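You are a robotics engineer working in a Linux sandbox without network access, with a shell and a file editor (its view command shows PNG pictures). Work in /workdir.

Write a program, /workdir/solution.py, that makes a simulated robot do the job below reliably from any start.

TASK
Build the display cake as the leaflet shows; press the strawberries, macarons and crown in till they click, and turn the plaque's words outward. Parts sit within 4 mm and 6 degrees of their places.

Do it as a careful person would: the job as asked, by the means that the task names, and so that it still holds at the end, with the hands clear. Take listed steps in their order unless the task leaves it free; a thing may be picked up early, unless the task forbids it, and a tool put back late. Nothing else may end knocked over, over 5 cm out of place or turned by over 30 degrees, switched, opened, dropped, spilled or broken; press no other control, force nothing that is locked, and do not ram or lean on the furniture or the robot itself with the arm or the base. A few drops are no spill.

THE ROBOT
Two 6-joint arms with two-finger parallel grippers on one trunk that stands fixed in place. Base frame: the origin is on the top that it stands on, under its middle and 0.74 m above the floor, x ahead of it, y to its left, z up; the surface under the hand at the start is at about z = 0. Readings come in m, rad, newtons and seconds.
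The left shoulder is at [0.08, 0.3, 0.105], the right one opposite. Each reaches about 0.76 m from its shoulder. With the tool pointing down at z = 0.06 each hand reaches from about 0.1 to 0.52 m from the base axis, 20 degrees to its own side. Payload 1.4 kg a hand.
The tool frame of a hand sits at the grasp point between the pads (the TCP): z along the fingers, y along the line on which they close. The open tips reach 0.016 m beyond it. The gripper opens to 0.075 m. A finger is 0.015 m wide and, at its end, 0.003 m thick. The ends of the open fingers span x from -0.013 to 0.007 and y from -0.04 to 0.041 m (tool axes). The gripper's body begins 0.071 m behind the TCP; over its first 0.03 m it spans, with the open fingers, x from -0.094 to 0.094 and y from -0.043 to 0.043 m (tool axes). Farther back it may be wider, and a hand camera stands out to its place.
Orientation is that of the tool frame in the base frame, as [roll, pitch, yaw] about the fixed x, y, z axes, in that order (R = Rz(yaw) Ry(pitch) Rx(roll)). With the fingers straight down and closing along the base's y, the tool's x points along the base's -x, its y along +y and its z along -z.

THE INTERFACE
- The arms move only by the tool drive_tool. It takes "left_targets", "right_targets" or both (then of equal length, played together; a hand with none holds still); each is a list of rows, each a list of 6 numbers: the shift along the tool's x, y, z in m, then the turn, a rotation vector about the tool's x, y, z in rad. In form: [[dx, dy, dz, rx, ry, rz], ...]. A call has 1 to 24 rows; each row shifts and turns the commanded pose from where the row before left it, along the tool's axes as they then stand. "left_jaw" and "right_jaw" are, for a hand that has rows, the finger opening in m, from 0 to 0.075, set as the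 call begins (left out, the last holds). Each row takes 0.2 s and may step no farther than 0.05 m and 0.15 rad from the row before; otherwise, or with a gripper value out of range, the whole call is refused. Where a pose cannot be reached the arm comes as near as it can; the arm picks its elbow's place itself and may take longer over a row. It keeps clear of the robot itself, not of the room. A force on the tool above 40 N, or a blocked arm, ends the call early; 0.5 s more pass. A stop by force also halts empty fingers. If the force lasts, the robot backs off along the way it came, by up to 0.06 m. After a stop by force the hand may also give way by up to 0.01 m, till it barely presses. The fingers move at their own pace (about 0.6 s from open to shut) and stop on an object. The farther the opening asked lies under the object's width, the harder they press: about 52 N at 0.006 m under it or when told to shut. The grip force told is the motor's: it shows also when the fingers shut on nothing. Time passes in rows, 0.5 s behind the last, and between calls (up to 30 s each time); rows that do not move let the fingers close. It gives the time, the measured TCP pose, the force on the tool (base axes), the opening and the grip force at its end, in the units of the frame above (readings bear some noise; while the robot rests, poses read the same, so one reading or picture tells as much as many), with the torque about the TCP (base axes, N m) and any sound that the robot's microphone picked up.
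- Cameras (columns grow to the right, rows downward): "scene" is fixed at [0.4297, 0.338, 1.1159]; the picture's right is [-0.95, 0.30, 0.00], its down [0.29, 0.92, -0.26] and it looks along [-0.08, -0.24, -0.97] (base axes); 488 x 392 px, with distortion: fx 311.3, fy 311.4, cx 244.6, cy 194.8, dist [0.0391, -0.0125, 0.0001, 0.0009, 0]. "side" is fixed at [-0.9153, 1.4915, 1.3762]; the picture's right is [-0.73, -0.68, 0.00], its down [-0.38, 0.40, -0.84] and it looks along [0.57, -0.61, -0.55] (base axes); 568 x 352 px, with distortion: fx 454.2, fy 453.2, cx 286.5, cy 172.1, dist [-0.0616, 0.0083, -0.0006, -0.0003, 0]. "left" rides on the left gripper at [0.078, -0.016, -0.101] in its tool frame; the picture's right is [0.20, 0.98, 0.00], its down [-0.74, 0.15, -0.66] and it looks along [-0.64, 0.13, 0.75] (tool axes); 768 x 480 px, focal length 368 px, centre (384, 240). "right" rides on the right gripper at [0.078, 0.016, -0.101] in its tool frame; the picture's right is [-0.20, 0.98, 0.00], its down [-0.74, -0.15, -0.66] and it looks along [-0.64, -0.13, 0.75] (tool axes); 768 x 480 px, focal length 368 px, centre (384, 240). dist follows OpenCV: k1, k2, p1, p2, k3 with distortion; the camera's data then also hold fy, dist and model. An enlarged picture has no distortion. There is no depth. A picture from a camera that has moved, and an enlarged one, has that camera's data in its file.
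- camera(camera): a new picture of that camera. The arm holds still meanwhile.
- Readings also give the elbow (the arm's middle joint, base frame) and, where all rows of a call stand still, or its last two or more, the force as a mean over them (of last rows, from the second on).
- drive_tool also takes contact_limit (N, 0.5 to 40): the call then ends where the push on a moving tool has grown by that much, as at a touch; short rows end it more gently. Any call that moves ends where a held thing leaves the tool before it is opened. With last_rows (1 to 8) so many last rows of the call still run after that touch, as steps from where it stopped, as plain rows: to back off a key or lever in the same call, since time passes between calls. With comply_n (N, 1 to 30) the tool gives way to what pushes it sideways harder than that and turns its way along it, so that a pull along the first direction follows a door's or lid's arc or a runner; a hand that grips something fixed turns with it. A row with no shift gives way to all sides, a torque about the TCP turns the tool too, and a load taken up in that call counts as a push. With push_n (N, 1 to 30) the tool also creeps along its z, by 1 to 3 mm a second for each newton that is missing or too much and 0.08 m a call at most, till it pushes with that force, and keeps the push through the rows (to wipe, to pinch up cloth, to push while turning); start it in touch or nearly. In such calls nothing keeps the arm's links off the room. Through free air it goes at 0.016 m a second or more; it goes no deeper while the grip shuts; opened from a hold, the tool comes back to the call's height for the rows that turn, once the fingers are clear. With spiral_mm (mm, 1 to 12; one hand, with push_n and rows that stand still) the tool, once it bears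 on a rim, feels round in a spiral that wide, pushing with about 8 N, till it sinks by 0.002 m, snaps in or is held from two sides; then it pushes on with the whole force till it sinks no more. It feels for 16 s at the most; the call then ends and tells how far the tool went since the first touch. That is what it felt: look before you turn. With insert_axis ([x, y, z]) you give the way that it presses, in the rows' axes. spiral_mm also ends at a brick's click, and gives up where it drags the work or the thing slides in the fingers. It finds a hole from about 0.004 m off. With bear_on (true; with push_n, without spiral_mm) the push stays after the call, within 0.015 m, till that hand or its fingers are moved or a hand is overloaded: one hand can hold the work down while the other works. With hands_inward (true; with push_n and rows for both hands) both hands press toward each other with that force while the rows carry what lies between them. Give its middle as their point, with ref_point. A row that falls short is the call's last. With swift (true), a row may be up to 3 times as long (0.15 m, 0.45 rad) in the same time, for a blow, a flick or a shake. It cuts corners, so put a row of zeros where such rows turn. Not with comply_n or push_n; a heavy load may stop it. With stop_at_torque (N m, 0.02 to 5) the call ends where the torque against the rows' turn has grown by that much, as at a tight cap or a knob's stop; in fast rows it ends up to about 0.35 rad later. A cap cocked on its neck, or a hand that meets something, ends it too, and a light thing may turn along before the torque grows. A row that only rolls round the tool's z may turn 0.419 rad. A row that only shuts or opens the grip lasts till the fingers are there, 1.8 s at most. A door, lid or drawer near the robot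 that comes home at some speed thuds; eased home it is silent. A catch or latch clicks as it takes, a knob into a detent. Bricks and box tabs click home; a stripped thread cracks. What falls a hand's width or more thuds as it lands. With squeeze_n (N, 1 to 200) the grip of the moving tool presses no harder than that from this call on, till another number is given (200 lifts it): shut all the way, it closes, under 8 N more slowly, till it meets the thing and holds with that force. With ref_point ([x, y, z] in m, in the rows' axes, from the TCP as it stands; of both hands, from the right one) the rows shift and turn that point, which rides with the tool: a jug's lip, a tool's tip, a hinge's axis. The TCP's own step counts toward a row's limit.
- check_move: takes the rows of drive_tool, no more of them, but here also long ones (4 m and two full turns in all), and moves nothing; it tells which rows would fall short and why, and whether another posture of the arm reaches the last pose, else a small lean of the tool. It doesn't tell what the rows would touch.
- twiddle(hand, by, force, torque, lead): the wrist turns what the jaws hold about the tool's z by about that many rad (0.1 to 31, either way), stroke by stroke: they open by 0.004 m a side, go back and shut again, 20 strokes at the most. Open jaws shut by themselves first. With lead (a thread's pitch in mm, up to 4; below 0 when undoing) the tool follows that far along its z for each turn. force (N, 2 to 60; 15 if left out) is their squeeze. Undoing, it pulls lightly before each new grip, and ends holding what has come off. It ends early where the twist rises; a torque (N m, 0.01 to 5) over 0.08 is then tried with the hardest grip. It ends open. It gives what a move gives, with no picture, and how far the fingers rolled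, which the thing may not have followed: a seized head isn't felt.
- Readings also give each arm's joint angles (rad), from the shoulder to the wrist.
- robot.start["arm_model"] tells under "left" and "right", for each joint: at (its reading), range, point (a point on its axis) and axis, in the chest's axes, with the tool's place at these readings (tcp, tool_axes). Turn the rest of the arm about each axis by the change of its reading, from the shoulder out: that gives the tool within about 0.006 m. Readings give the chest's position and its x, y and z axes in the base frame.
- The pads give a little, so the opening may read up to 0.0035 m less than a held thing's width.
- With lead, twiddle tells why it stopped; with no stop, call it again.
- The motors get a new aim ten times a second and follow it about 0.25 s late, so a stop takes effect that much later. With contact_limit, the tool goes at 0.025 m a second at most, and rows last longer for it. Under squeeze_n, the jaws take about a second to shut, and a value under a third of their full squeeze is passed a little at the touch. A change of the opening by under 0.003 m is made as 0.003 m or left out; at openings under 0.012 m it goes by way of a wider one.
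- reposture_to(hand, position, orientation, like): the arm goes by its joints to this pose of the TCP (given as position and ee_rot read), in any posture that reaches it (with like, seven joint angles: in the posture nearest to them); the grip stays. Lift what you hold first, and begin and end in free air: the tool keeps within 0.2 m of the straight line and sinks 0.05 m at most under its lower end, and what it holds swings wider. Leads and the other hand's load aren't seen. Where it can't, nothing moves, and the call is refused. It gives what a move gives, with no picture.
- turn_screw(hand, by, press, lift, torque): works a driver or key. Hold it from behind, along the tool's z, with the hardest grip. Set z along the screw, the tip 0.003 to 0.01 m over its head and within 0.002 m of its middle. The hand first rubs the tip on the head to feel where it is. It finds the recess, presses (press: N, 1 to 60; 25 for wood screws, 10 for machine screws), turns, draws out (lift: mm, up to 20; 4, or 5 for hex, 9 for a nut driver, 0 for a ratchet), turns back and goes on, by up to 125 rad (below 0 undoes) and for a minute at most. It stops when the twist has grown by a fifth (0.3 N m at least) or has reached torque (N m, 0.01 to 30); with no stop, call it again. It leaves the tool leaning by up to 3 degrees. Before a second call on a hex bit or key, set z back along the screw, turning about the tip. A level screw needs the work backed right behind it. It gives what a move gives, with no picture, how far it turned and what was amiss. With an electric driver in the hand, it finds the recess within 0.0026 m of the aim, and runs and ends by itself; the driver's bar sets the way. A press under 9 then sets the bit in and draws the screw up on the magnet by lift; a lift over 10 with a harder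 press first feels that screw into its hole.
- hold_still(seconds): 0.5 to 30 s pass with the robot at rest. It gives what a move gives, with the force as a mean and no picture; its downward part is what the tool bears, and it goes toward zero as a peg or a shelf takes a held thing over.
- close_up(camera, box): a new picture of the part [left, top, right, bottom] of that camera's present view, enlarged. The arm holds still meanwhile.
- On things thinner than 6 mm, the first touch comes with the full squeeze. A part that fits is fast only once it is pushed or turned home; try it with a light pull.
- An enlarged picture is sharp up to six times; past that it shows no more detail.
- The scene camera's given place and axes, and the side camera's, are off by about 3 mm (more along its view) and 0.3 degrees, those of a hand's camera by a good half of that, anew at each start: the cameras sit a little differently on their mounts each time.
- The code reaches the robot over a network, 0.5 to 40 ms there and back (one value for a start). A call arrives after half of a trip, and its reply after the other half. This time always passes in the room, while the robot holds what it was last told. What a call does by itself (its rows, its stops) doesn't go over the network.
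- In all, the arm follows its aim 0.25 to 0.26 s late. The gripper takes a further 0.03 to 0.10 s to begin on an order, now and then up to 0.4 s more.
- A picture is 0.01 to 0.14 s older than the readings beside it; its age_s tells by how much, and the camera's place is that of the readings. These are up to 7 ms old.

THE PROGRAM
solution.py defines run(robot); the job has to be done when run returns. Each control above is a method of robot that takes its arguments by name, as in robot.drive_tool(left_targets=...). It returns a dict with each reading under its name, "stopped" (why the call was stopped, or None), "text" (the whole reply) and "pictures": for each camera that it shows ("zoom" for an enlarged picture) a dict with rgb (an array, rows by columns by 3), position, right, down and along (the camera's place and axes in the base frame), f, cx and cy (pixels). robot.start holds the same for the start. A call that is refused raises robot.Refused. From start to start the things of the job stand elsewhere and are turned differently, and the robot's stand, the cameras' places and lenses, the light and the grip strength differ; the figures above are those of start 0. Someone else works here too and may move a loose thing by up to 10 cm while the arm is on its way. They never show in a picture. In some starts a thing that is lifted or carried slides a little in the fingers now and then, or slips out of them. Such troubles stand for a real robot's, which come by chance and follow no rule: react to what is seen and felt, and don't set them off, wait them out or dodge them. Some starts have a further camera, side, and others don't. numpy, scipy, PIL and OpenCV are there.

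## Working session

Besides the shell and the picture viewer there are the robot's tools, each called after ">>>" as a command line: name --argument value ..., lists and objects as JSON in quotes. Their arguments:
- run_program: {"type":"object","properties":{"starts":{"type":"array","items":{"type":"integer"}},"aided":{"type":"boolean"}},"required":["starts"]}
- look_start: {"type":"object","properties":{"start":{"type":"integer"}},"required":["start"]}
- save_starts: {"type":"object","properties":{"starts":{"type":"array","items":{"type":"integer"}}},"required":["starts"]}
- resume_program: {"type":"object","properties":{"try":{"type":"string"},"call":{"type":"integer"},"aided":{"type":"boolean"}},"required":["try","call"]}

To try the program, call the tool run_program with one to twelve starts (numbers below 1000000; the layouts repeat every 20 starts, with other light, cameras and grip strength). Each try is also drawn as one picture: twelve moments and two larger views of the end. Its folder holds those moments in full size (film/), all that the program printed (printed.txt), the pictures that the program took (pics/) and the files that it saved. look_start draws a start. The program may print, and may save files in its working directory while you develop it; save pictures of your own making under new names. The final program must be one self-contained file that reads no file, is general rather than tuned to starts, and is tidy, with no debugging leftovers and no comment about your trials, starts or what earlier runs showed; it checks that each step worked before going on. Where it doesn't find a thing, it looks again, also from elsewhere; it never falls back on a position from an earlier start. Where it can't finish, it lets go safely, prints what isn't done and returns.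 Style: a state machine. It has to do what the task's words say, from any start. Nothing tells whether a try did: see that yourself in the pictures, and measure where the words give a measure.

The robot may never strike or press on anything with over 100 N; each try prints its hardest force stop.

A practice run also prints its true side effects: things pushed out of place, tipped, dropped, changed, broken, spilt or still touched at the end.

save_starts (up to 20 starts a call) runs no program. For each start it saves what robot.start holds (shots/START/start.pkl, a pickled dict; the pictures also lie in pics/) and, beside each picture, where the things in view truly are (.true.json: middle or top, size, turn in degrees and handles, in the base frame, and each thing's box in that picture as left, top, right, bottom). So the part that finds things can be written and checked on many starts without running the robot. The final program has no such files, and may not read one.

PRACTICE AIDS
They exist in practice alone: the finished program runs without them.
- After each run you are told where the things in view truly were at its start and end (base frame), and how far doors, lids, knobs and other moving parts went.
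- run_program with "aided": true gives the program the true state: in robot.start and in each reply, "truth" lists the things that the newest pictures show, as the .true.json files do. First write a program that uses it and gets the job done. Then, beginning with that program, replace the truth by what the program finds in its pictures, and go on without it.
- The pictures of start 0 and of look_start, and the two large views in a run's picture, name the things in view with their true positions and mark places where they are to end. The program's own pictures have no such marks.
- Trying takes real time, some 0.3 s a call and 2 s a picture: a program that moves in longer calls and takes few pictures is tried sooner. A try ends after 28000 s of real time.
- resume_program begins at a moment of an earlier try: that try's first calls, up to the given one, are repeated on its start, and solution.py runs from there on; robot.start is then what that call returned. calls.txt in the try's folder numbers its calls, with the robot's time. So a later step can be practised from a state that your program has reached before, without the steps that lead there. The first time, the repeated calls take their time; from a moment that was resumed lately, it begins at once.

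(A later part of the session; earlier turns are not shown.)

```bash
cd /workdir && cat src/h_job.py
```

```text
# ---------------------------------------------------------------- the job

State = enum.Enum("State", "SURVEY CALIBRATE CHOOSE SEARCH READ PICK INSPECT HAND_OVER PLACE CHECK PRESS SET_DOWN "
                           "RECOVER REVIEW FINISH DONE")
PLANNED = (State.PICK, State.HAND_OVER, State.PLACE, State.PRESS, State.SET_DOWN)

PRESS_FORCES = (8, 13, 18, 23, 28, 32)
PROBES = np.vstack([np.zeros((2, 3)), ring(0.0025, 4, 0.4), ring(0.0045, 6)])
SLOT_PROBES = np.outer([0, 2, -2, 0, 4, -4, 6, -6], [0, 0.001, 0])
EMPTY_WIDTH = 0.0015
MOST_TROUBLES, MOST_ATTEMPTS = 40, 10


class Job:
    """The state machine. Each state is a method that returns the next state; a Trouble leads to RECOVER."""

    def __init__(self, robot):
        self.body, self.world = Body(robot), World()
        self.eyes, self.planner = Eyes(self.body, self.world), Planner(self.body, self.world)
        self.arms = list(self.body.arms.values())
        self.arm, self.plan, self.seat, self.prospects, self.step = None, None, None, None, None
        self.troubles, self.searches, self.handovers, self.presses = 0, 0, 0, 0

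    def run(self):
        state = State.SURVEY
        while state is not State.DONE:
            try:
                state = getattr(self, state.name.lower())()
            except (Trouble, self.body.robot.Refused) as trouble:
                print(f"{state.name.lower()}: {trouble}")
                self.troubles += 1
                if state in PLANNED and self.plan:
                    self.plan.arm.setbacks.append((self.plan.arm.joints(self.plan.tool), isinstance(trouble, Barred)))
                if self.troubles < MOST_TROUBLES and state is not State.FINISH:
                    state = State.RECOVER
                else:
                    self.troubles = max(self.troubles, MOST_TROUBLES)
                    state = State.FINISH if self.troubles < MOST_TROUBLES + 4 else State.DONE
        self.report()

    # ---- helpers

    def open_seats(self):
        """The unfinished seats of the leaflet's present step."""
        seats = [seat for seat in self.world.seats if not seat.done and not seat.given_up]
        return [seat for seat in seats if seat.kind is seats[0].kind]

    def empty_seats(self, kind):
        return [seat for seat in self.world.seats if seat.kind is kind and seat.part is None and not seat.given_up]

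    def give_up(self, seats):
        """Leave seats unfinished, and with them those that rest on them."""
        above = {PILLAR: (TIER, CROWN, CANDLE), TIER: (CROWN, CANDLE)}.get(seats[0].kind, ())
        for seat in self.world.seats:
            seat.given_up = seat.given_up or seat in seats or seat.kind in above

    def go(self, arm, q, jaw=None):
        """Move an arm through free air to a joint vector."""
        other = self.body.other(arm)
        space = Space(arm, self.world.solids(), max(arm.width, jaw or 0), arm.load(), other)
        route = space.route(arm.q, q) or space.route(arm.q, q, 0.008)
        if route is None or Space(arm, self.world.solids(["cloth"]), jaw or arm.width, arm.load(), other).gaps(q) < -0.004:
            raise Trouble(f"no free way for the {arm.hand} arm")
        self.body.travel(arm, route, jaw)

    def hover(self, arm, tool, jaw=None, lift=UP * HOVER):
        self.eyes.make_way(arm)
        self.go(arm, arm.joints(shifted(tool, lift)), jaw)

    def take(self, arm, part, plan):
        """Shut the jaws on a part, and check by their opening that they have it."""
        hold = gripped(part.kind, inverse(arm.tool) @ part.pose)
        self.body.grip(arm, 0.0)
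        if not max(plan.width - 0.0075, EMPTY_WIDTH) < arm.width < plan.width + 0.004:
            self.body.grip(arm, plan.width + plan.slack)
            raise Trouble(f"the {arm.hand} fingers missed the {part.kind.name}")
        arm.part, arm.hold, part.holder, self.arm = part, hold, arm, arm

    def release(self, arm):
        """Open the jaws and draw the hand back."""
        self.body.grip(arm, arm.width + 0.002 + JAW_SLACK)
        if arm.part.holder is arm:
            arm.part.holder = None
        arm.part = None
        self.body.withdraw(arm)

    def look_at_hold(self, arm):
        if arm.width < EMPTY_WIDTH:
            raise Trouble(f"the {arm.part.kind.name} has left the fingers")
        sighting = self.eyes.part_in_hand(arm, arm)
        if sighting:
            arm.hold = sighting.pose

    def line_up(self, arm, seat, tool):
        """Look at the seat and at the held part. Returns the tool's pose, near a given one, that seats the part."""
        target = self.eyes.seat_from_hand(arm, seat)
        self.look_at_hold(arm)
        before, tool = tool, nearest_tool(seat.kind, target, arm.hold, tool)
        if np.linalg.norm(difference(tool, before)[3:]) > 0.3:
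            raise Trouble(f"the {seat.kind.name} has turned in the fingers")
        arm.retreat = shifted(tool, UP * HOVER)
        return tool

    def lower(self, arm, tool, kind):
        """Lower a held part gently towards a tool pose. Returns whether it went into the hole."""
        body, clicks, foot = self.body, self.body.clicks, apply(arm.hold, kind.low * UP)
        over = shifted(tool, UP * (kind.entry + 0.004))
        body.line(arm, over, 0.006)
        body.settle(arm, over, 0.0006, 4, foot, (1, 1, 0.2))
        body.touch(arm)
        body.line(arm, shifted(arm.tool, apply(tool, foot) - apply(arm.tool, foot) - 0.002 * UP), 0.005)
        depth = tool[2, 3] + kind.entry - body.bear_down(arm, arm.hold[:3, 3], (4.0 if kind.clicks or kind is TIER else 2.0,))
        return depth > 0.0045 or (kind.clicks and body.clicks > clicks)

    def look_further(self, kind, stage):
        """Look for a part: from above, from the side, then from close by."""
        if stage % 3 == 0:
            self.eyes.survey(behind=True)
        elif stage % 3 == 1 and "side" in self.eyes.poses:
            self.eyes.survey("side")
        elif stage % 3 == 2 and self.world.missing(kind):
            self.eyes.sweep(kind)

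    # ---- states

    def survey(self):
        self.eyes.first_survey()
        return State.CALIBRATE

    def calibrate(self):
        """Learn each arm's errors, then account for every part, so that none stands unseen in the arms' way."""
        arm = next((arm for arm in self.arms if not arm.calibrated), None)
        if arm:
            self.eyes.make_way(arm)
            self.eyes.calibrate(arm)
            if not arm.calibrated:
                raise Trouble("the cake was moved")
            return State.CALIBRATE
        for kind, stage in itertools.product(KINDS, range(3)):
            if self.world.missing(kind) and self.step is None:
                self.look_further(kind, stage)
        return State.CHOOSE

    def choose(self):
        seats = self.open_seats()
        step, self.step = self.step, seats[0].kind if seats else State.FINISH
        if step not in (None, self.step):
            return State.REVIEW
        if not seats:
            return State.FINISH
        self.seat, self.arm = next((seat for seat in seats if seat.part), None), None
        if self.seat:
            return State.CHECK if self.seat.looks else State.PRESS
        parts = [part for part in self.world.parts if part.kind is self.step and part.loose and part.failures < MOST_ATTEMPTS]
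        if parts and not parts[0].words_known:
            self.plan = Plan(part=parts[0])
            return State.READ
        self.prospects = self.planner.prospects(self.step, seats)
        for tight in (False, True):
            self.plan = best_of(self.planner.pick(part, arm, self.prospects, tight) for part in parts for arm in self.arms)
            if self.plan.merit > -REGRIP_COST:
                break
        return State.PICK if self.plan else State.SEARCH

    def search(self):
        """Look again for a part that is missing or can't be reached."""
        self.searches += 1
        if self.searches > 6:
            self.give_up(self.open_seats())
            self.searches = 0
        else:
            self.look_further(self.step, self.searches - 1)
        return State.CHOOSE

    def read(self):
        """Find out on which face of the plaque its words are."""
        part = self.plan.part
        part.failures += 1
        outward = self.eyes.read_words(part)
        if outward is None:
            self.world.forget(part)
        else:
            part.pose, part.words_known = part.pose @ frame(rot(2, 0.0 if outward else np.pi)), True
        return State.CHOOSE

    def pick(self):
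        plan, body = self.plan, self.body
        arm, part = plan.arm, plan.part
        part.failures += 1
        for _ in range(3):
            self.hover(arm, plan.tool, plan.width + plan.slack, plan.rise * HOVER)
            if not self.eyes.part_from_hand(arm, part):
                self.world.forget(part)
                raise Trouble(f"the {part.kind.name} isn't where it was")
            plan = self.plan = self.planner.pick(part, arm, self.prospects, plan.tight, turn_cost=4.0)
            if not plan:
                return State.CHOOSE
            away = difference(shifted(plan.tool, plan.rise * HOVER), arm.tool)
            if np.linalg.norm(away[:3]) < 0.015 and np.linalg.norm(away[3:]) < 0.3:
                break
        else:
            self.hover(arm, plan.tool, None, plan.rise * HOVER)
        arm.retreat = shifted(plan.tool, plan.rise * HOVER)
        body.line(arm, shifted(plan.tool, plan.rise * 0.035), jaw=plan.width + plan.slack)
        body.line(arm, plan.tool)
        body.settle(arm, plan.tool)
        self.take(arm, part, plan)
        body.withdraw(arm)
        self.handovers = 0
        return State.INSPECT

    def inspect(self):
        """See how the part lies in the fingers, and decide how to go on with it."""
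        arm, part = self.arm, self.arm.part
        self.look_at_hold(arm)
        seats = self.empty_seats(part.kind)
        if not seats or part.failures >= MOST_ATTEMPTS:
            return State.SET_DOWN
        self.plan = self.planner.place(arm, seats)
        if self.plan.merit < -HANDOVER_COST - 4 and self.handovers < 3 and part.kind is not TIER:
            handover = self.planner.handover(arm, seats)
            if handover.merit - HANDOVER_COST + 2 > max(self.plan.merit, -REGRIP_COST - 3 * part.failures):
                self.plan = handover
                return State.HAND_OVER
        if self.plan.merit < -REGRIP_COST and part.failures > 3:
            self.plan = self.planner.place(arm, seats, -0.001)
        elif self.plan.merit < -REGRIP_COST:
            return State.SET_DOWN
        if not self.plan:
            return State.SET_DOWN
        self.seat = self.plan.seat
        return State.PLACE

    def hand_over(self):
        plan, body, giver = self.plan, self.body, self.arm
        taker, part, back = plan.arm, giver.part, frame(p=-STANDOFF * UP)
        self.handovers += 1
        self.eyes.make_way(giver)
        self.go(giver, plan.stand)
        self.go(taker, taker.joints(plan.tool @ back), plan.width + JAW_SLACK + 0.012)
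        sighting = self.eyes.part_in_hand(taker, giver)
        if not sighting and sighting.share < 0.6:
            raise Trouble(f"the {taker.hand} camera doesn't find the {part.kind.name} in the other hand")
        part.pose = taker.tool @ sighting.pose
        if plan.hold[:3, 2] @ sighting.pose[:3, 2] < 0 and part.kind.reversible:
            part.pose = flipped(part.kind, part.pose)
        tool = nearest_tool(part.kind, part.pose, plan.hold, plan.tool)
        taker.retreat = tool @ back
        body.line(taker, tool @ frame(p=-0.035 * UP), jaw=plan.width + JAW_SLACK)
        body.line(taker, tool)
        body.settle(taker, tool)
        self.take(taker, part, plan)
        taker.retreat, giver.retreat, giver.touching = None, giver.tool_at(giver.aim) @ back, True
        self.release(giver)
        return State.INSPECT

    def place(self):
        """Carry the part to its seat, line it up by eye, feel that it goes in, and press it home if it should click."""
        arm, seat, body, tool = self.arm, self.seat, self.body, self.plan.tool
        part, kind, clicks = arm.part, seat.kind, body.clicks
        part.failures += 1
        arm.hold = self.plan.hold
        self.hover(arm, tool)
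        tool = self.line_up(arm, seat, tool)
        for probe in SLOT_PROBES if kind is PLAQUE else PROBES:
            body.line(arm, shifted(tool, UP * (kind.entry + 0.014)))
            arm.touching = False
            tool, seat.tried = self.line_up(arm, seat, tool), True
            if self.lower(arm, shifted(tool, self.world.cake[:3, :3] @ probe), kind):
                break
        else:
            raise Trouble(f"the {kind.name} doesn't go into its seat")
        if kind.clicks and body.clicks == clicks:
            body.bear_down(arm, arm.hold[:3, 3], PRESS_FORCES)
        self.world.fill(seat, part)
        seat.clicked, self.presses, self.searches = body.clicks > clicks, 0, 0
        body.line(arm, arm.tool)
        self.release(arm)
        return State.CHOOSE if kind.clicks and seat.clicked else State.CHECK

    def check(self):
        seat = self.seat
        seat.looks = max(seat.looks - 1, 0)
        if not self.eyes.part_in_seat(self.arm, seat):
            self.world.unseat(seat.part)
            raise Trouble(f"the {seat.kind.name} isn't in its seat")
        seat.looks = 0
        return State.CHOOSE

    def press(self):
        """Press a part that hasn't clicked yet with the shut fingertips."""
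        seat, body, clicks = self.seat, self.body, self.body.clicks
        self.presses += 1
        plan = self.plan = best_of(self.planner.press(arm, seat) for arm in self.arms)
        if not plan or self.presses > 3:
            self.give_up([seat])
            return State.CHOOSE
        arm = self.arm = plan.arm
        self.hover(arm, plan.tool, 0.03, UP * 0.025)
        tool = shifted(plan.tool, (self.eyes.seat_from_hand(arm, seat) - seat.part.pose)[:3, 3])
        arm.retreat = shifted(tool, UP * 0.025)
        body.grip(arm, 0.0)
        body.settle(arm, shifted(tool, UP * 0.012), 0.0007, 4)
        body.touch(arm)
        body.line(arm, tool, 0.005)
        body.bear_down(arm, plan.point, PRESS_FORCES)
        seat.clicked = body.clicks > clicks
        body.withdraw(arm)
        body.grip(arm, FULL_OPENING)
        return State.CHOOSE if seat.clicked else State.CHECK

    def set_down(self):
        arm, body = self.arm, self.body
        plan = self.plan = self.planner.set_down(arm, self.prospects)
        if not plan:
            raise Trouble(f"no place to set the {arm.part.kind.name} down")
        self.hover(arm, plan.tool)
        arm.retreat = shifted(plan.tool, UP * HOVER)
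        body.settle(arm, shifted(plan.tool, UP * 0.006), tries=3)
        body.touch(arm)
        body.line(arm, shifted(plan.tool, -UP * 0.002))
        arm.part.pose = plan.pose
        self.release(arm)
        return State.CHOOSE

    def recover(self):
        """Get the hands into free air, find out what they still hold, and look at the table again."""
        if not self.world.parts:
            return State.SURVEY
        self.clear_hands()
        self.arm = next((arm for arm in self.arms if arm.part), None)
        if not self.arm and self.step:
            return State.REVIEW
        self.eyes.survey()
        return State.INSPECT if self.arm else State.CALIBRATE

    def clear_hands(self):
        for arm in self.arms:
            if arm.part and arm.part.seat:
                self.release(arm)
            elif arm.part:
                self.body.grip(arm, 0.0)
                if arm.width < EMPTY_WIDTH:
                    self.world.forget(arm.part)
                    arm.part = None
                    self.body.grip(arm, 0.02)
            self.body.withdraw(arm)

    def review(self):
        """After each of the leaflet's steps, see that what stands loose in its seat is still there."""
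        view = self.eyes.survey()
        for seat in self.world.seats:
            if seat.part and not seat.clicked and self.world.contradicts(view, seat.part):
                self.seat, self.arm = seat, None
                self.check()
        return State.CHOOSE

    def finish(self):
        self.clear_hands()
        for self.arm in self.arms:
            if self.arm.part:
                self.set_down()
        for arm in self.arms * bool(self.world.parts):
            self.eyes.make_way(arm)
        return State.DONE

    def report(self):
        undone = [seat.kind.name + (" (not clicked home)" if seat.part else "") for seat in self.world.seats if not seat.done]
        print("Not done: " + ", ".join(undone) if undone else "The cake is built.")


def run(robot):
    Job(robot).run()
```

```bash
cd /workdir && cat src/g_looking.py
```

```text
# ---------------------------------------------------------------- looking

AREAS = {"left": ((-250, 140), (110, 530)), "right": ((-200, 290), (-530, -110)), "middle": ((-200, 125), (-150, 150))}
HOME_AREA = {STRAWBERRY: "left", MACARON: "left", CROWN: "left", PLAQUE: "left", PILLAR: "right", TIER: "right", CANDLE: "right"}
SLIM, PINCH = (PILLAR, CANDLE, PLAQUE), np.array([-0.002, 0, 0.006])
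PARKING = np.array(list(itertools.product(np.arange(-0.4, 2.1, 0.4), (-0.9, -0.3, 0.2, 0.7), (0.7, 1.2, 1.7, 1.9), (0.2, 1.0), [0], [0])))


def gripped(kind, pose):
    """The hold that the shutting jaws give a part at a pose in the tool's frame: midway, and square if it is slim."""
    middle = apply(pose, kind.shape.centre)
    if kind in SLIM:
        R = swing(pose[:3, 2], pose[:3, 2] * [1, 0, 1])
        pose = frame(R, middle - R @ middle) @ pose
    points = apply(pose, kind.shape.points[kind.shape.points[:, 2] > (TIER_TOP + 15) / 1000 * (kind is TIER)])
    return shifted(pose, [0, -(points[:, 1].min() + points[:, 1].max()) / 2, 0])


def held_sighting(view, kind, hold, bodies, down):
    """Find a part between the pads, in a view whose pose is in the tool's frame: as it was held, slid down, or turned."""
    def pitched(angles):
        return [frame(R, PINCH - R @ PINCH) @ hold for R in rot(1, angles)]

    def fitted(poses, shift, pitch, expected=None):
        return recognise(view, kind, poses, [], bodies, (shift, 0.0012, shift, 0.04, pitch, 0.04), False, expected)

    pitch = 0.017 if kind in SLIM or kind is TIER else 0.04
    kept = fitted(pitched(np.array([0, -3, 3]) * pitch), 0.003, pitch, hold)
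    if kept.share > 0.85 and kept.quality > 0.4:
        return kept
    slid = fitted([shifted(hold, way * unit(down * [1, 0, 1])) for way in (0.006, 0.011, 0.016, 0.021)], 0.003, pitch)
    swung = fitted(pitched(0.16 * np.r_[-5:-1, 2:6]), 0.004, 0.12)
    return max(((kept, 0.0), (slid, 0.15), (swung, 0.3)), key=lambda entry: entry[0].rank - entry[1])[0]


def stripes_up(view, pose):
    """A candle's pose, turned end for end if need be so that its plain end is the foot."""
    side = 0.004 * unit(apply(inverse(pose), view.eye) * [1, 1, 0])
    ends = side + np.linspace((0.005, 0.04), (0.017, 0.052), 60, axis=1)[..., None] * UP
    red = np.log(sample(view.rgb, view.project(apply(pose, ends)))[..., 0] + 10)
    foot, top = np.ptp(red - ndimage.median_filter(red, (1, 25)), axis=1)
    return pose @ frame(rot(0, np.pi), 0.057 * UP) if foot > top and pose[2, 2] < 0.9 else pose


def words_outward(view, pose):
    """Whether the plaque's words are on its -x face, going by the face that a view shows."""
    side = np.sign(apply(inverse(pose), view.eye)[0])
    y, z = np.meshgrid(np.linspace(-0.02, 0.02, 50), np.linspace(0.013, 0.034, 30))
    brightness = sample(view.rgb, view.project(apply(pose, np.stack([0 * y + 0.003 * side, y, z], -1)))).mean(-1)
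    written = np.mean(brightness > np.percentile(brightness, 30) + 0.25 * view.white.mean()) > 0.06
    return written == (side < 0)


class Eyes:
    """Finds the cake and the parts with the cameras, and keeps the world up to date."""

    def __init__(self, body, world):
        self.body, self.world = body, world
        pictures = body.robot.start["pictures"]
        self.poses = {name: camera_pose(pictures[name]) for name in ("scene", "side") if name in pictures}
        self.whites = {name: guess_white(pictures[name]["rgb"]) for name in self.poses}
        self.unseen = np.zeros((0, 3))

    def fixed_view(self, camera, points=None, picture=None):
        """A view of a fixed camera, with the robot's own parts marked as covered."""
        picture = picture or self.body.picture(camera, self.poses[camera], points)
        given = camera_pose(self.body.robot.start["pictures"][camera])
        view = View(picture, self.poses[camera] @ inverse(given) @ camera_pose(picture), self.whites[camera])
        for arm in self.body.arms.values():
            centres, radii = arm.spheres(arm.q, arm.width, arm.load())
            view.cover(centres, radii + (0.008 if arm.calibrated else 0.016))
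            view.cover(arm_base(arm.hand) - np.outer([-0.03, 0.02, 0.07], UP), [0.055] * 3)
        view.cover(np.linspace((0, 0, 0.02), (-0.19, 0, 0.6), 15), np.r_[0.06, 0.05, [0.035] * 13])
        return view

    def area_points(self, area):
        return apply(self.world.station, block(*AREAS[area], (0, 60)) / 1000)

    def find_layout(self, view):
        """Find the station and the cake, coarsely, in a whole view."""
        poses = level_poses(np.arange(0.21, 0.53, 0.008), np.arange(-0.24, 0.241, 0.008), np.arange(-0.34, 0.35, 0.02))
        self.world.station = best_level_pose(poses, station_score(view, frame(p=poses[:, :3, 3].mean(0)), 0.006))
        self.find_cake_coarsely(view)

    def find_cake_coarsely(self, view):
        steps, station = np.arange(-0.15, 0.151, 0.006), self.world.station
        poses = station @ level_poses(steps, steps, np.arange(-0.5, 0.51, 0.05))
        self.world.move_cake(best_level_pose(poses, cake_score(view, station)))

    def fix_station(self, views):
        for step in (0.0025, 0.001, 0.0004):
            station, steps = self.world.station, np.arange(-8, 9) * step
            scores = [station_score(view, station, max(step, 0.001)) for view in views]
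            self.world.station = best_level_pose(station @ level_poses(steps, steps, steps / 0.35),
                                                 lambda poses: sum(score(poses) for score in scores))

    def move_to_any(self, arm, goals, solids=None):
        """Move an arm to the first of some joint vectors to which there is a way. Returns whether there was one."""
        space = Space(arm, solids or self.world.solids(), arm.width, arm.load(), self.body.other(arm))
        for margin, goal in itertools.product((0.03, 0.012), goals):
            route = space.route(arm.q, goal, margin)
            if route:
                self.body.travel(arm, route)
                return True
        return False

    def park(self, arms, points, solids=None):
        """Move arms to where they hide the fewest of some points from the scene camera; a loaded one stays low."""
        eye = self.poses["scene"][:3, 3]
        rays, solids = unit(points - eye), solids or self.world.solids()
        for arm in arms:
            q = PARKING * [SIDE[arm.hand], 1, 1, 1, 1, 1]
            free = Space(arm, solids, FULL_OPENING, arm.load(), self.body.other(arm)).gaps(q, 0.06) > 0.035
            if arm.part:
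                places = arm.tool_at(q)[:, :3, 3]
                free &= (places[:, 2] < 0.25) & (self.world.levels(places[:, None] + ring(0.05, 4)) < 0.02).all(1)
            q = np.vstack([arm.q, q[free]])
            centres, radii = arm.spheres(q, arm.width, arm.load())
            along = (centres - eye) @ rays.T
            hidden = np.any(np.sum((centres - eye) ** 2, -1)[..., None] - along ** 2 < (radii[:, None] + 0.015) ** 2, 1)
            cost = hidden.mean(1) + 0.03 * np.linalg.norm((q - arm.q) * JOINT_COST, axis=1)
            self.move_to_any(arm, [q[i] for i in np.argsort(cost)[:4] if cost[i] < cost[0] - 0.005], solids)

    def table_points(self, areas=tuple(AREAS)):
        grids = [np.meshgrid(np.linspace(*AREAS[area][0], 9), np.linspace(*AREAS[area][1], 9), 20.0) for area in areas]
        return apply(self.world.station, np.vstack([np.stack(grid, -1).reshape(-1, 3) for grid in grids]) / 1000)

    def fix_cake(self, camera="scene", anchor=False):
        """Fit the cake in an enlarged view. With anchor the camera's height is corrected too. Returns the view."""
        world = self.world
        view = self.fixed_view(camera, apply(world.cake, block((-170, 120), (-130, 130), (0, 110)) / 1000))
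        others = [(part.kind.shape, part.pose) for part in world.parts if part.seat is not None]
        starts = [world.cake, best_shift(view, CAKE, world.cake, others, 40, np.arange(-0.12, 0.13, 0.04))]
        spread = (0.05, 0.05, 0.01 if anchor else 0.0005, 0.003, 0.003, 0.2)
        for _ in range(2):
            fit = max((fit_pose([view], CAKE, start, others, (8, 5, 3, 2.5), world.cake, spread) for start in starts),
                      key=lambda fit: fit.share)
            white = icing_white(view, fit.pose) if anchor and fit.share > 0.3 else None
            if white is not None:
                view.white = self.whites[camera] = white
            starts = [fit.pose]
        if fit.share < 0.3 or fit.count < 60:
            raise Trouble("the cake doesn't show")
        world.move_cake(fit.pose)
        if anchor:
            correction = world.cake @ inverse(fit.pose)
            self.poses[camera], view.pose = correction @ self.poses[camera], correction @ view.pose
        return view

    def cake_stayed(self):
        """Whether the scene camera shows the cake where it was."""
        before = self.world.cake
        self.fix_cake()
        off = difference(self.world.cake, before)
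        return np.linalg.norm(off[:3]) < 0.003 and abs(off[5]) < 0.02

    def first_survey(self):
        world, arms = self.world, self.body.arms.values()
        self.find_layout(self.fixed_view("scene", picture=self.body.robot.start["pictures"]["scene"]))
        unknown_parts = [slab(world.station, (-260, 300), (-530, 530), (0, 92))]
        self.park(arms, self.table_points(), world.solids() + unknown_parts)
        self.find_layout(self.fixed_view("scene"))
        views = {"middle": self.fix_cake(anchor=True)}
        views.update({area: self.fixed_view("scene", self.area_points(area)) for area in ("left", "right")})
        self.fix_station(views.values())
        world.parts = []
        world.find_in_racks(views.values())
        self.search(views)

    def survey(self, camera="scene", behind=False):
        """With the arms out of the way, look again at the cake and at the loose parts. Returns the view of the cake.

        With behind, the arms move off what they hid in the last survey.
        """
        world = self.world
        self.park(self.body.arms.values(), np.vstack([self.table_points()] + [self.unseen] * 8 * behind))
        views = {area: self.fixed_view(camera, self.area_points(area)) for area in ("left", "right")}
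        if camera == "scene":
            try:
                views["middle"] = self.fix_cake()
            except Trouble:
                self.find_cake_coarsely(self.fixed_view(camera))
                views["middle"] = self.fix_cake()
        else:
            views["middle"] = self.fixed_view(camera, self.area_points("middle"))
        for part in [part for part in world.parts if part.loose]:
            strength = 0.6 if part.kind in (CANDLE, PLAQUE) else 0.3
            if camera == "scene" and any(world.contradicts(view, part, strength) for view in views.values()):
                world.forget(part)
        self.search(views)
        return views["middle"]

    def sweep(self, kind):
        """Look over the table with the hands' cameras till a missing part of a kind is found."""
        missing = self.world.missing(kind)
        for area in sorted(AREAS, key=lambda name: name != HOME_AREA[kind]):
            (x0, x1), (y0, y1) = AREAS[area]
            for x, y in itertools.product(np.linspace(x0, x1, 5)[1::2], np.linspace(y0, y1, 5)[1::2]):
                arm = self.visit(apply(self.world.station, np.array([x, y, 20]) / 1000), UP, (0.26, 0.36))
                if arm:
                    self.world.find_parts(self.body.hand_view(arm), kind)
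                if self.world.missing(kind) < missing:
                    return

    def visit(self, point, toward, distances=(0.16, 0.28), without=None):
        """Bring a hand's camera to where it sees a point, from about a direction or its opposite. Returns that arm."""
        world = self.world
        for arm in sorted(self.body.arms.values(), key=lambda arm: -SIDE[arm.hand] * point[1]):
            q = viewpoints(arm, point, distances)
            q = q[Space(arm, world.solids(), FULL_OPENING).gaps(q, 0.05) > 0.03]
            eyes = (arm.tool_at(q) @ arm.mount)[:, :3, 3]
            facing = np.abs(unit(eyes - point) @ toward)
            for i in np.argsort(np.linalg.norm((q - arm.q) * JOINT_COST, axis=1) - 3 * np.minimum(facing, 0.8))[:12]:
                if facing[i] > 0.4 and not screened(eyes[i], point[None], world.bodies(without))[0]:
                    self.make_way(arm)
                    space = Space(arm, world.solids(), FULL_OPENING, None, self.body.other(arm))
                    route = space.gaps(q[i]) > 0.02 and space.route(arm.q, q[i])
                    if route:
                        with contextlib.suppress(Barred):
                            self.body.travel(arm, route, FULL_OPENING)
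                            return arm
        return None

    def make_way(self, arm):
        """Send the other arm aside unless it is there."""
        other = self.body.other(arm)
        goals = np.array([aside(other.hand, yaw) for yaw in (1.4, 1.8, 1.0)])
        goals = goals[Space(other, self.world.solids(), FULL_OPENING, other.load(), arm).gaps(goals) > 0.02]
        if not np.any(np.abs(goals - other.q).max(1) < 0.1):
            self.move_to_any(other, goals)

    def search(self, views):
        points = {area: self.table_points([area]) for area in views}
        self.unseen = np.vstack([points[area][~view.shows(view.project(points[area]))] for area, view in views.items()])
        for kind in (TIER, STRAWBERRY, MACARON, CANDLE, PLAQUE, CROWN, PILLAR):
            for area in sorted(views, key=lambda name: name != HOME_AREA[kind]):
                self.world.find_parts(views[area], kind)

    def calibrate(self, arm, count=6):
        """Learn an arm's errors by looking at the cake from unlike postures."""
        world = self.world
        arm.forget_errors()
        q = viewpoints(arm, apply(world.cake, [-0.02, 0, 0.06]), (0.2, 0.33))
        space = Space(arm, world.solids(), FULL_OPENING, None, self.body.other(arm))
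        q = q[space.gaps(q, 0.06) > 0.039]
        visited, whites, misses = [arm.q], [], []
        arm.white = guess_white(self.body.robot.start["pictures"][arm.hand]["rgb"])
        for attempt in range(2 * count):
            if len(arm.sightings) >= count and max(misses) < 3:
                break
            goal = q[np.argmax(cdist(q, visited).min(1))]
            visited.append(goal)
            route = space.route(arm.q, goal, 0.03)
            if route is None:
                continue
            self.body.travel(arm, route, FULL_OPENING)
            view = self.body.hand_view(arm)
            if not whites:
                view.white = guess_white(view.rgb)
            pose = best_shift(view, CAKE, world.cake, (), 60 if len(arm.sightings) < 3 else 20, np.arange(-0.1, 0.11, 0.05))
            for reaches in ((14, 10, 6, 4), (4, 2.5, 2.5)):
                fit = fit_pose([view], CAKE, pose, (), reaches, spread=(0.05,) * 3 + (0.2,) * 3)
                pose, white = fit.pose, icing_white(view, fit.pose) if fit.share > 0.3 else None
                view.white = view.white if white is None else white
            if fit.share > 0.45 and fit.count > 150:
                whites.append(view.white)
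                arm.white = np.median(whites, 0)
                arm.sight(view, fit, world.cake)
                misses = arm.calibrate()
                if len(misses) > 3 and misses.max() > 4:
                    del arm.sightings[misses.argmax()]
                    misses = arm.calibrate()
        if len(arm.sightings) < 4:
            raise Trouble(f"the {arm.hand} camera doesn't find the cake")
        self.park(self.body.arms.values(), self.table_points(["middle"]))
        arm.calibrated = self.cake_stayed()

    def seat_from_hand(self, arm, seat):
        """A seat's pose as this hand's camera sees it now; where that shows too little, as the scene camera does."""
        view, world = self.body.hand_view(arm), self.world
        shape, pose = CAKE, world.cake
        if seat.kind in (CROWN, CANDLE):
            shape, pose = TIER.shape, world.cake @ frame(p=[0, 0, TIER_FOOT / 1000])
        others = [body for body in world.bodies() if body[0] is not shape]
        others += [(arm.part.kind.shape, arm.tool @ arm.hold)] if arm.part else []
        fit = fit_pose([view], shape, pose, others, (9, 6, 4, 2.5), spread=(0.003,) * 3 + (0.005, 0.005, 0.01 if shape is CAKE else 0.03))
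        if fit.share > 0.45 and fit.count > 40:
            return fit.pose @ inverse(pose) @ world.cake @ seat.local
        if not self.cake_stayed():
            raise Trouble("the cake isn't where it was")
        return world.cake @ seat.local

    def part_from_hand(self, arm, part):
        """Look at a loose part from close by, and correct its pose. Returns whether it is there."""
        world, kind = self.world, part.kind
        view = self.body.hand_view(arm, around(part.middle, 1.25 * kind.shape.radius + 0.015))
        poses = [part.pose] + world.resting_near(view, kind, view.project(part.middle))
        sighting = recognise(view, kind, poses, world.ground(), world.bodies(part), resting(kind), True, part.pose)
        if sighting:
            about_face = kind is PLAQUE and sighting.pose[:3, 0] @ part.pose[:3, 0] < 0
            part.pose = world.grounded(view, kind, sighting.pose) @ frame(rot(2, np.pi * about_face))
            if kind is CANDLE:
                part.pose = stripes_up(view, part.pose)
        return bool(sighting)

    def part_in_seat(self, arm, seat):
        """Whether a hand's camera shows the part upright in its seat: from where it is, or else from elsewhere.

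        The plaque is looked in the face, where its tilt and its words show.
        """
        part = seat.part
        outward = unit(part.middle * [1, 1, 0] - self.world.cake[:3, 3] + 0.03 * UP)
        for toward in rot(2, np.array([0, 0.5, -0.5])) @ outward if part.kind is PLAQUE else (None, outward, UP):
            arm = arm if toward is None else self.visit(part.middle, toward, without=part) or arm
            view = arm and self.body.hand_view(arm, around(part.middle, part.kind.shape.radius + 0.015))
            if view and self.world.in_seat(view, seat) and (part.kind is not PLAQUE or words_outward(view, part.pose)):
                return True
        return False

    def part_in_hand(self, arm, holder):
        """Look with an arm's camera at what it or the other one holds. Returns the sighting, in this arm's tool frame."""
        kind, tool = holder.part.kind, arm.tool
        view = self.body.hand_view(arm, around(apply(holder.tool @ holder.hold, kind.shape.centre), kind.shape.radius + 0.01))
        view.pose = inverse(tool) @ view.pose
        bodies = [(shape, inverse(tool) @ pose) for shape, pose in self.world.bodies()]
        if holder is arm:
            return held_sighting(view, kind, arm.hold, bodies, -tool[2, :3])
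        giver = inverse(tool) @ holder.tool
        pose = giver @ holder.hold
        return recognise(view, kind, [pose], [], bodies + hand_bodies(giver, holder.width), (0.004,) * 3 + (0.06,) * 3, False, pose)

    def read_words(self, part):
        """Look at a face of the plaque. Returns whether its words are on its -x face, or None where it isn't there."""
        arm = self.visit(part.middle, part.pose[:3, 0], without=part)
        if arm is None:
            raise Trouble("no camera gets a view of the plaque's face")
        if not self.part_from_hand(arm, part):
            return None
        return words_outward(self.body.hand_view(arm, around(part.middle, 0.04)), part.pose)
```

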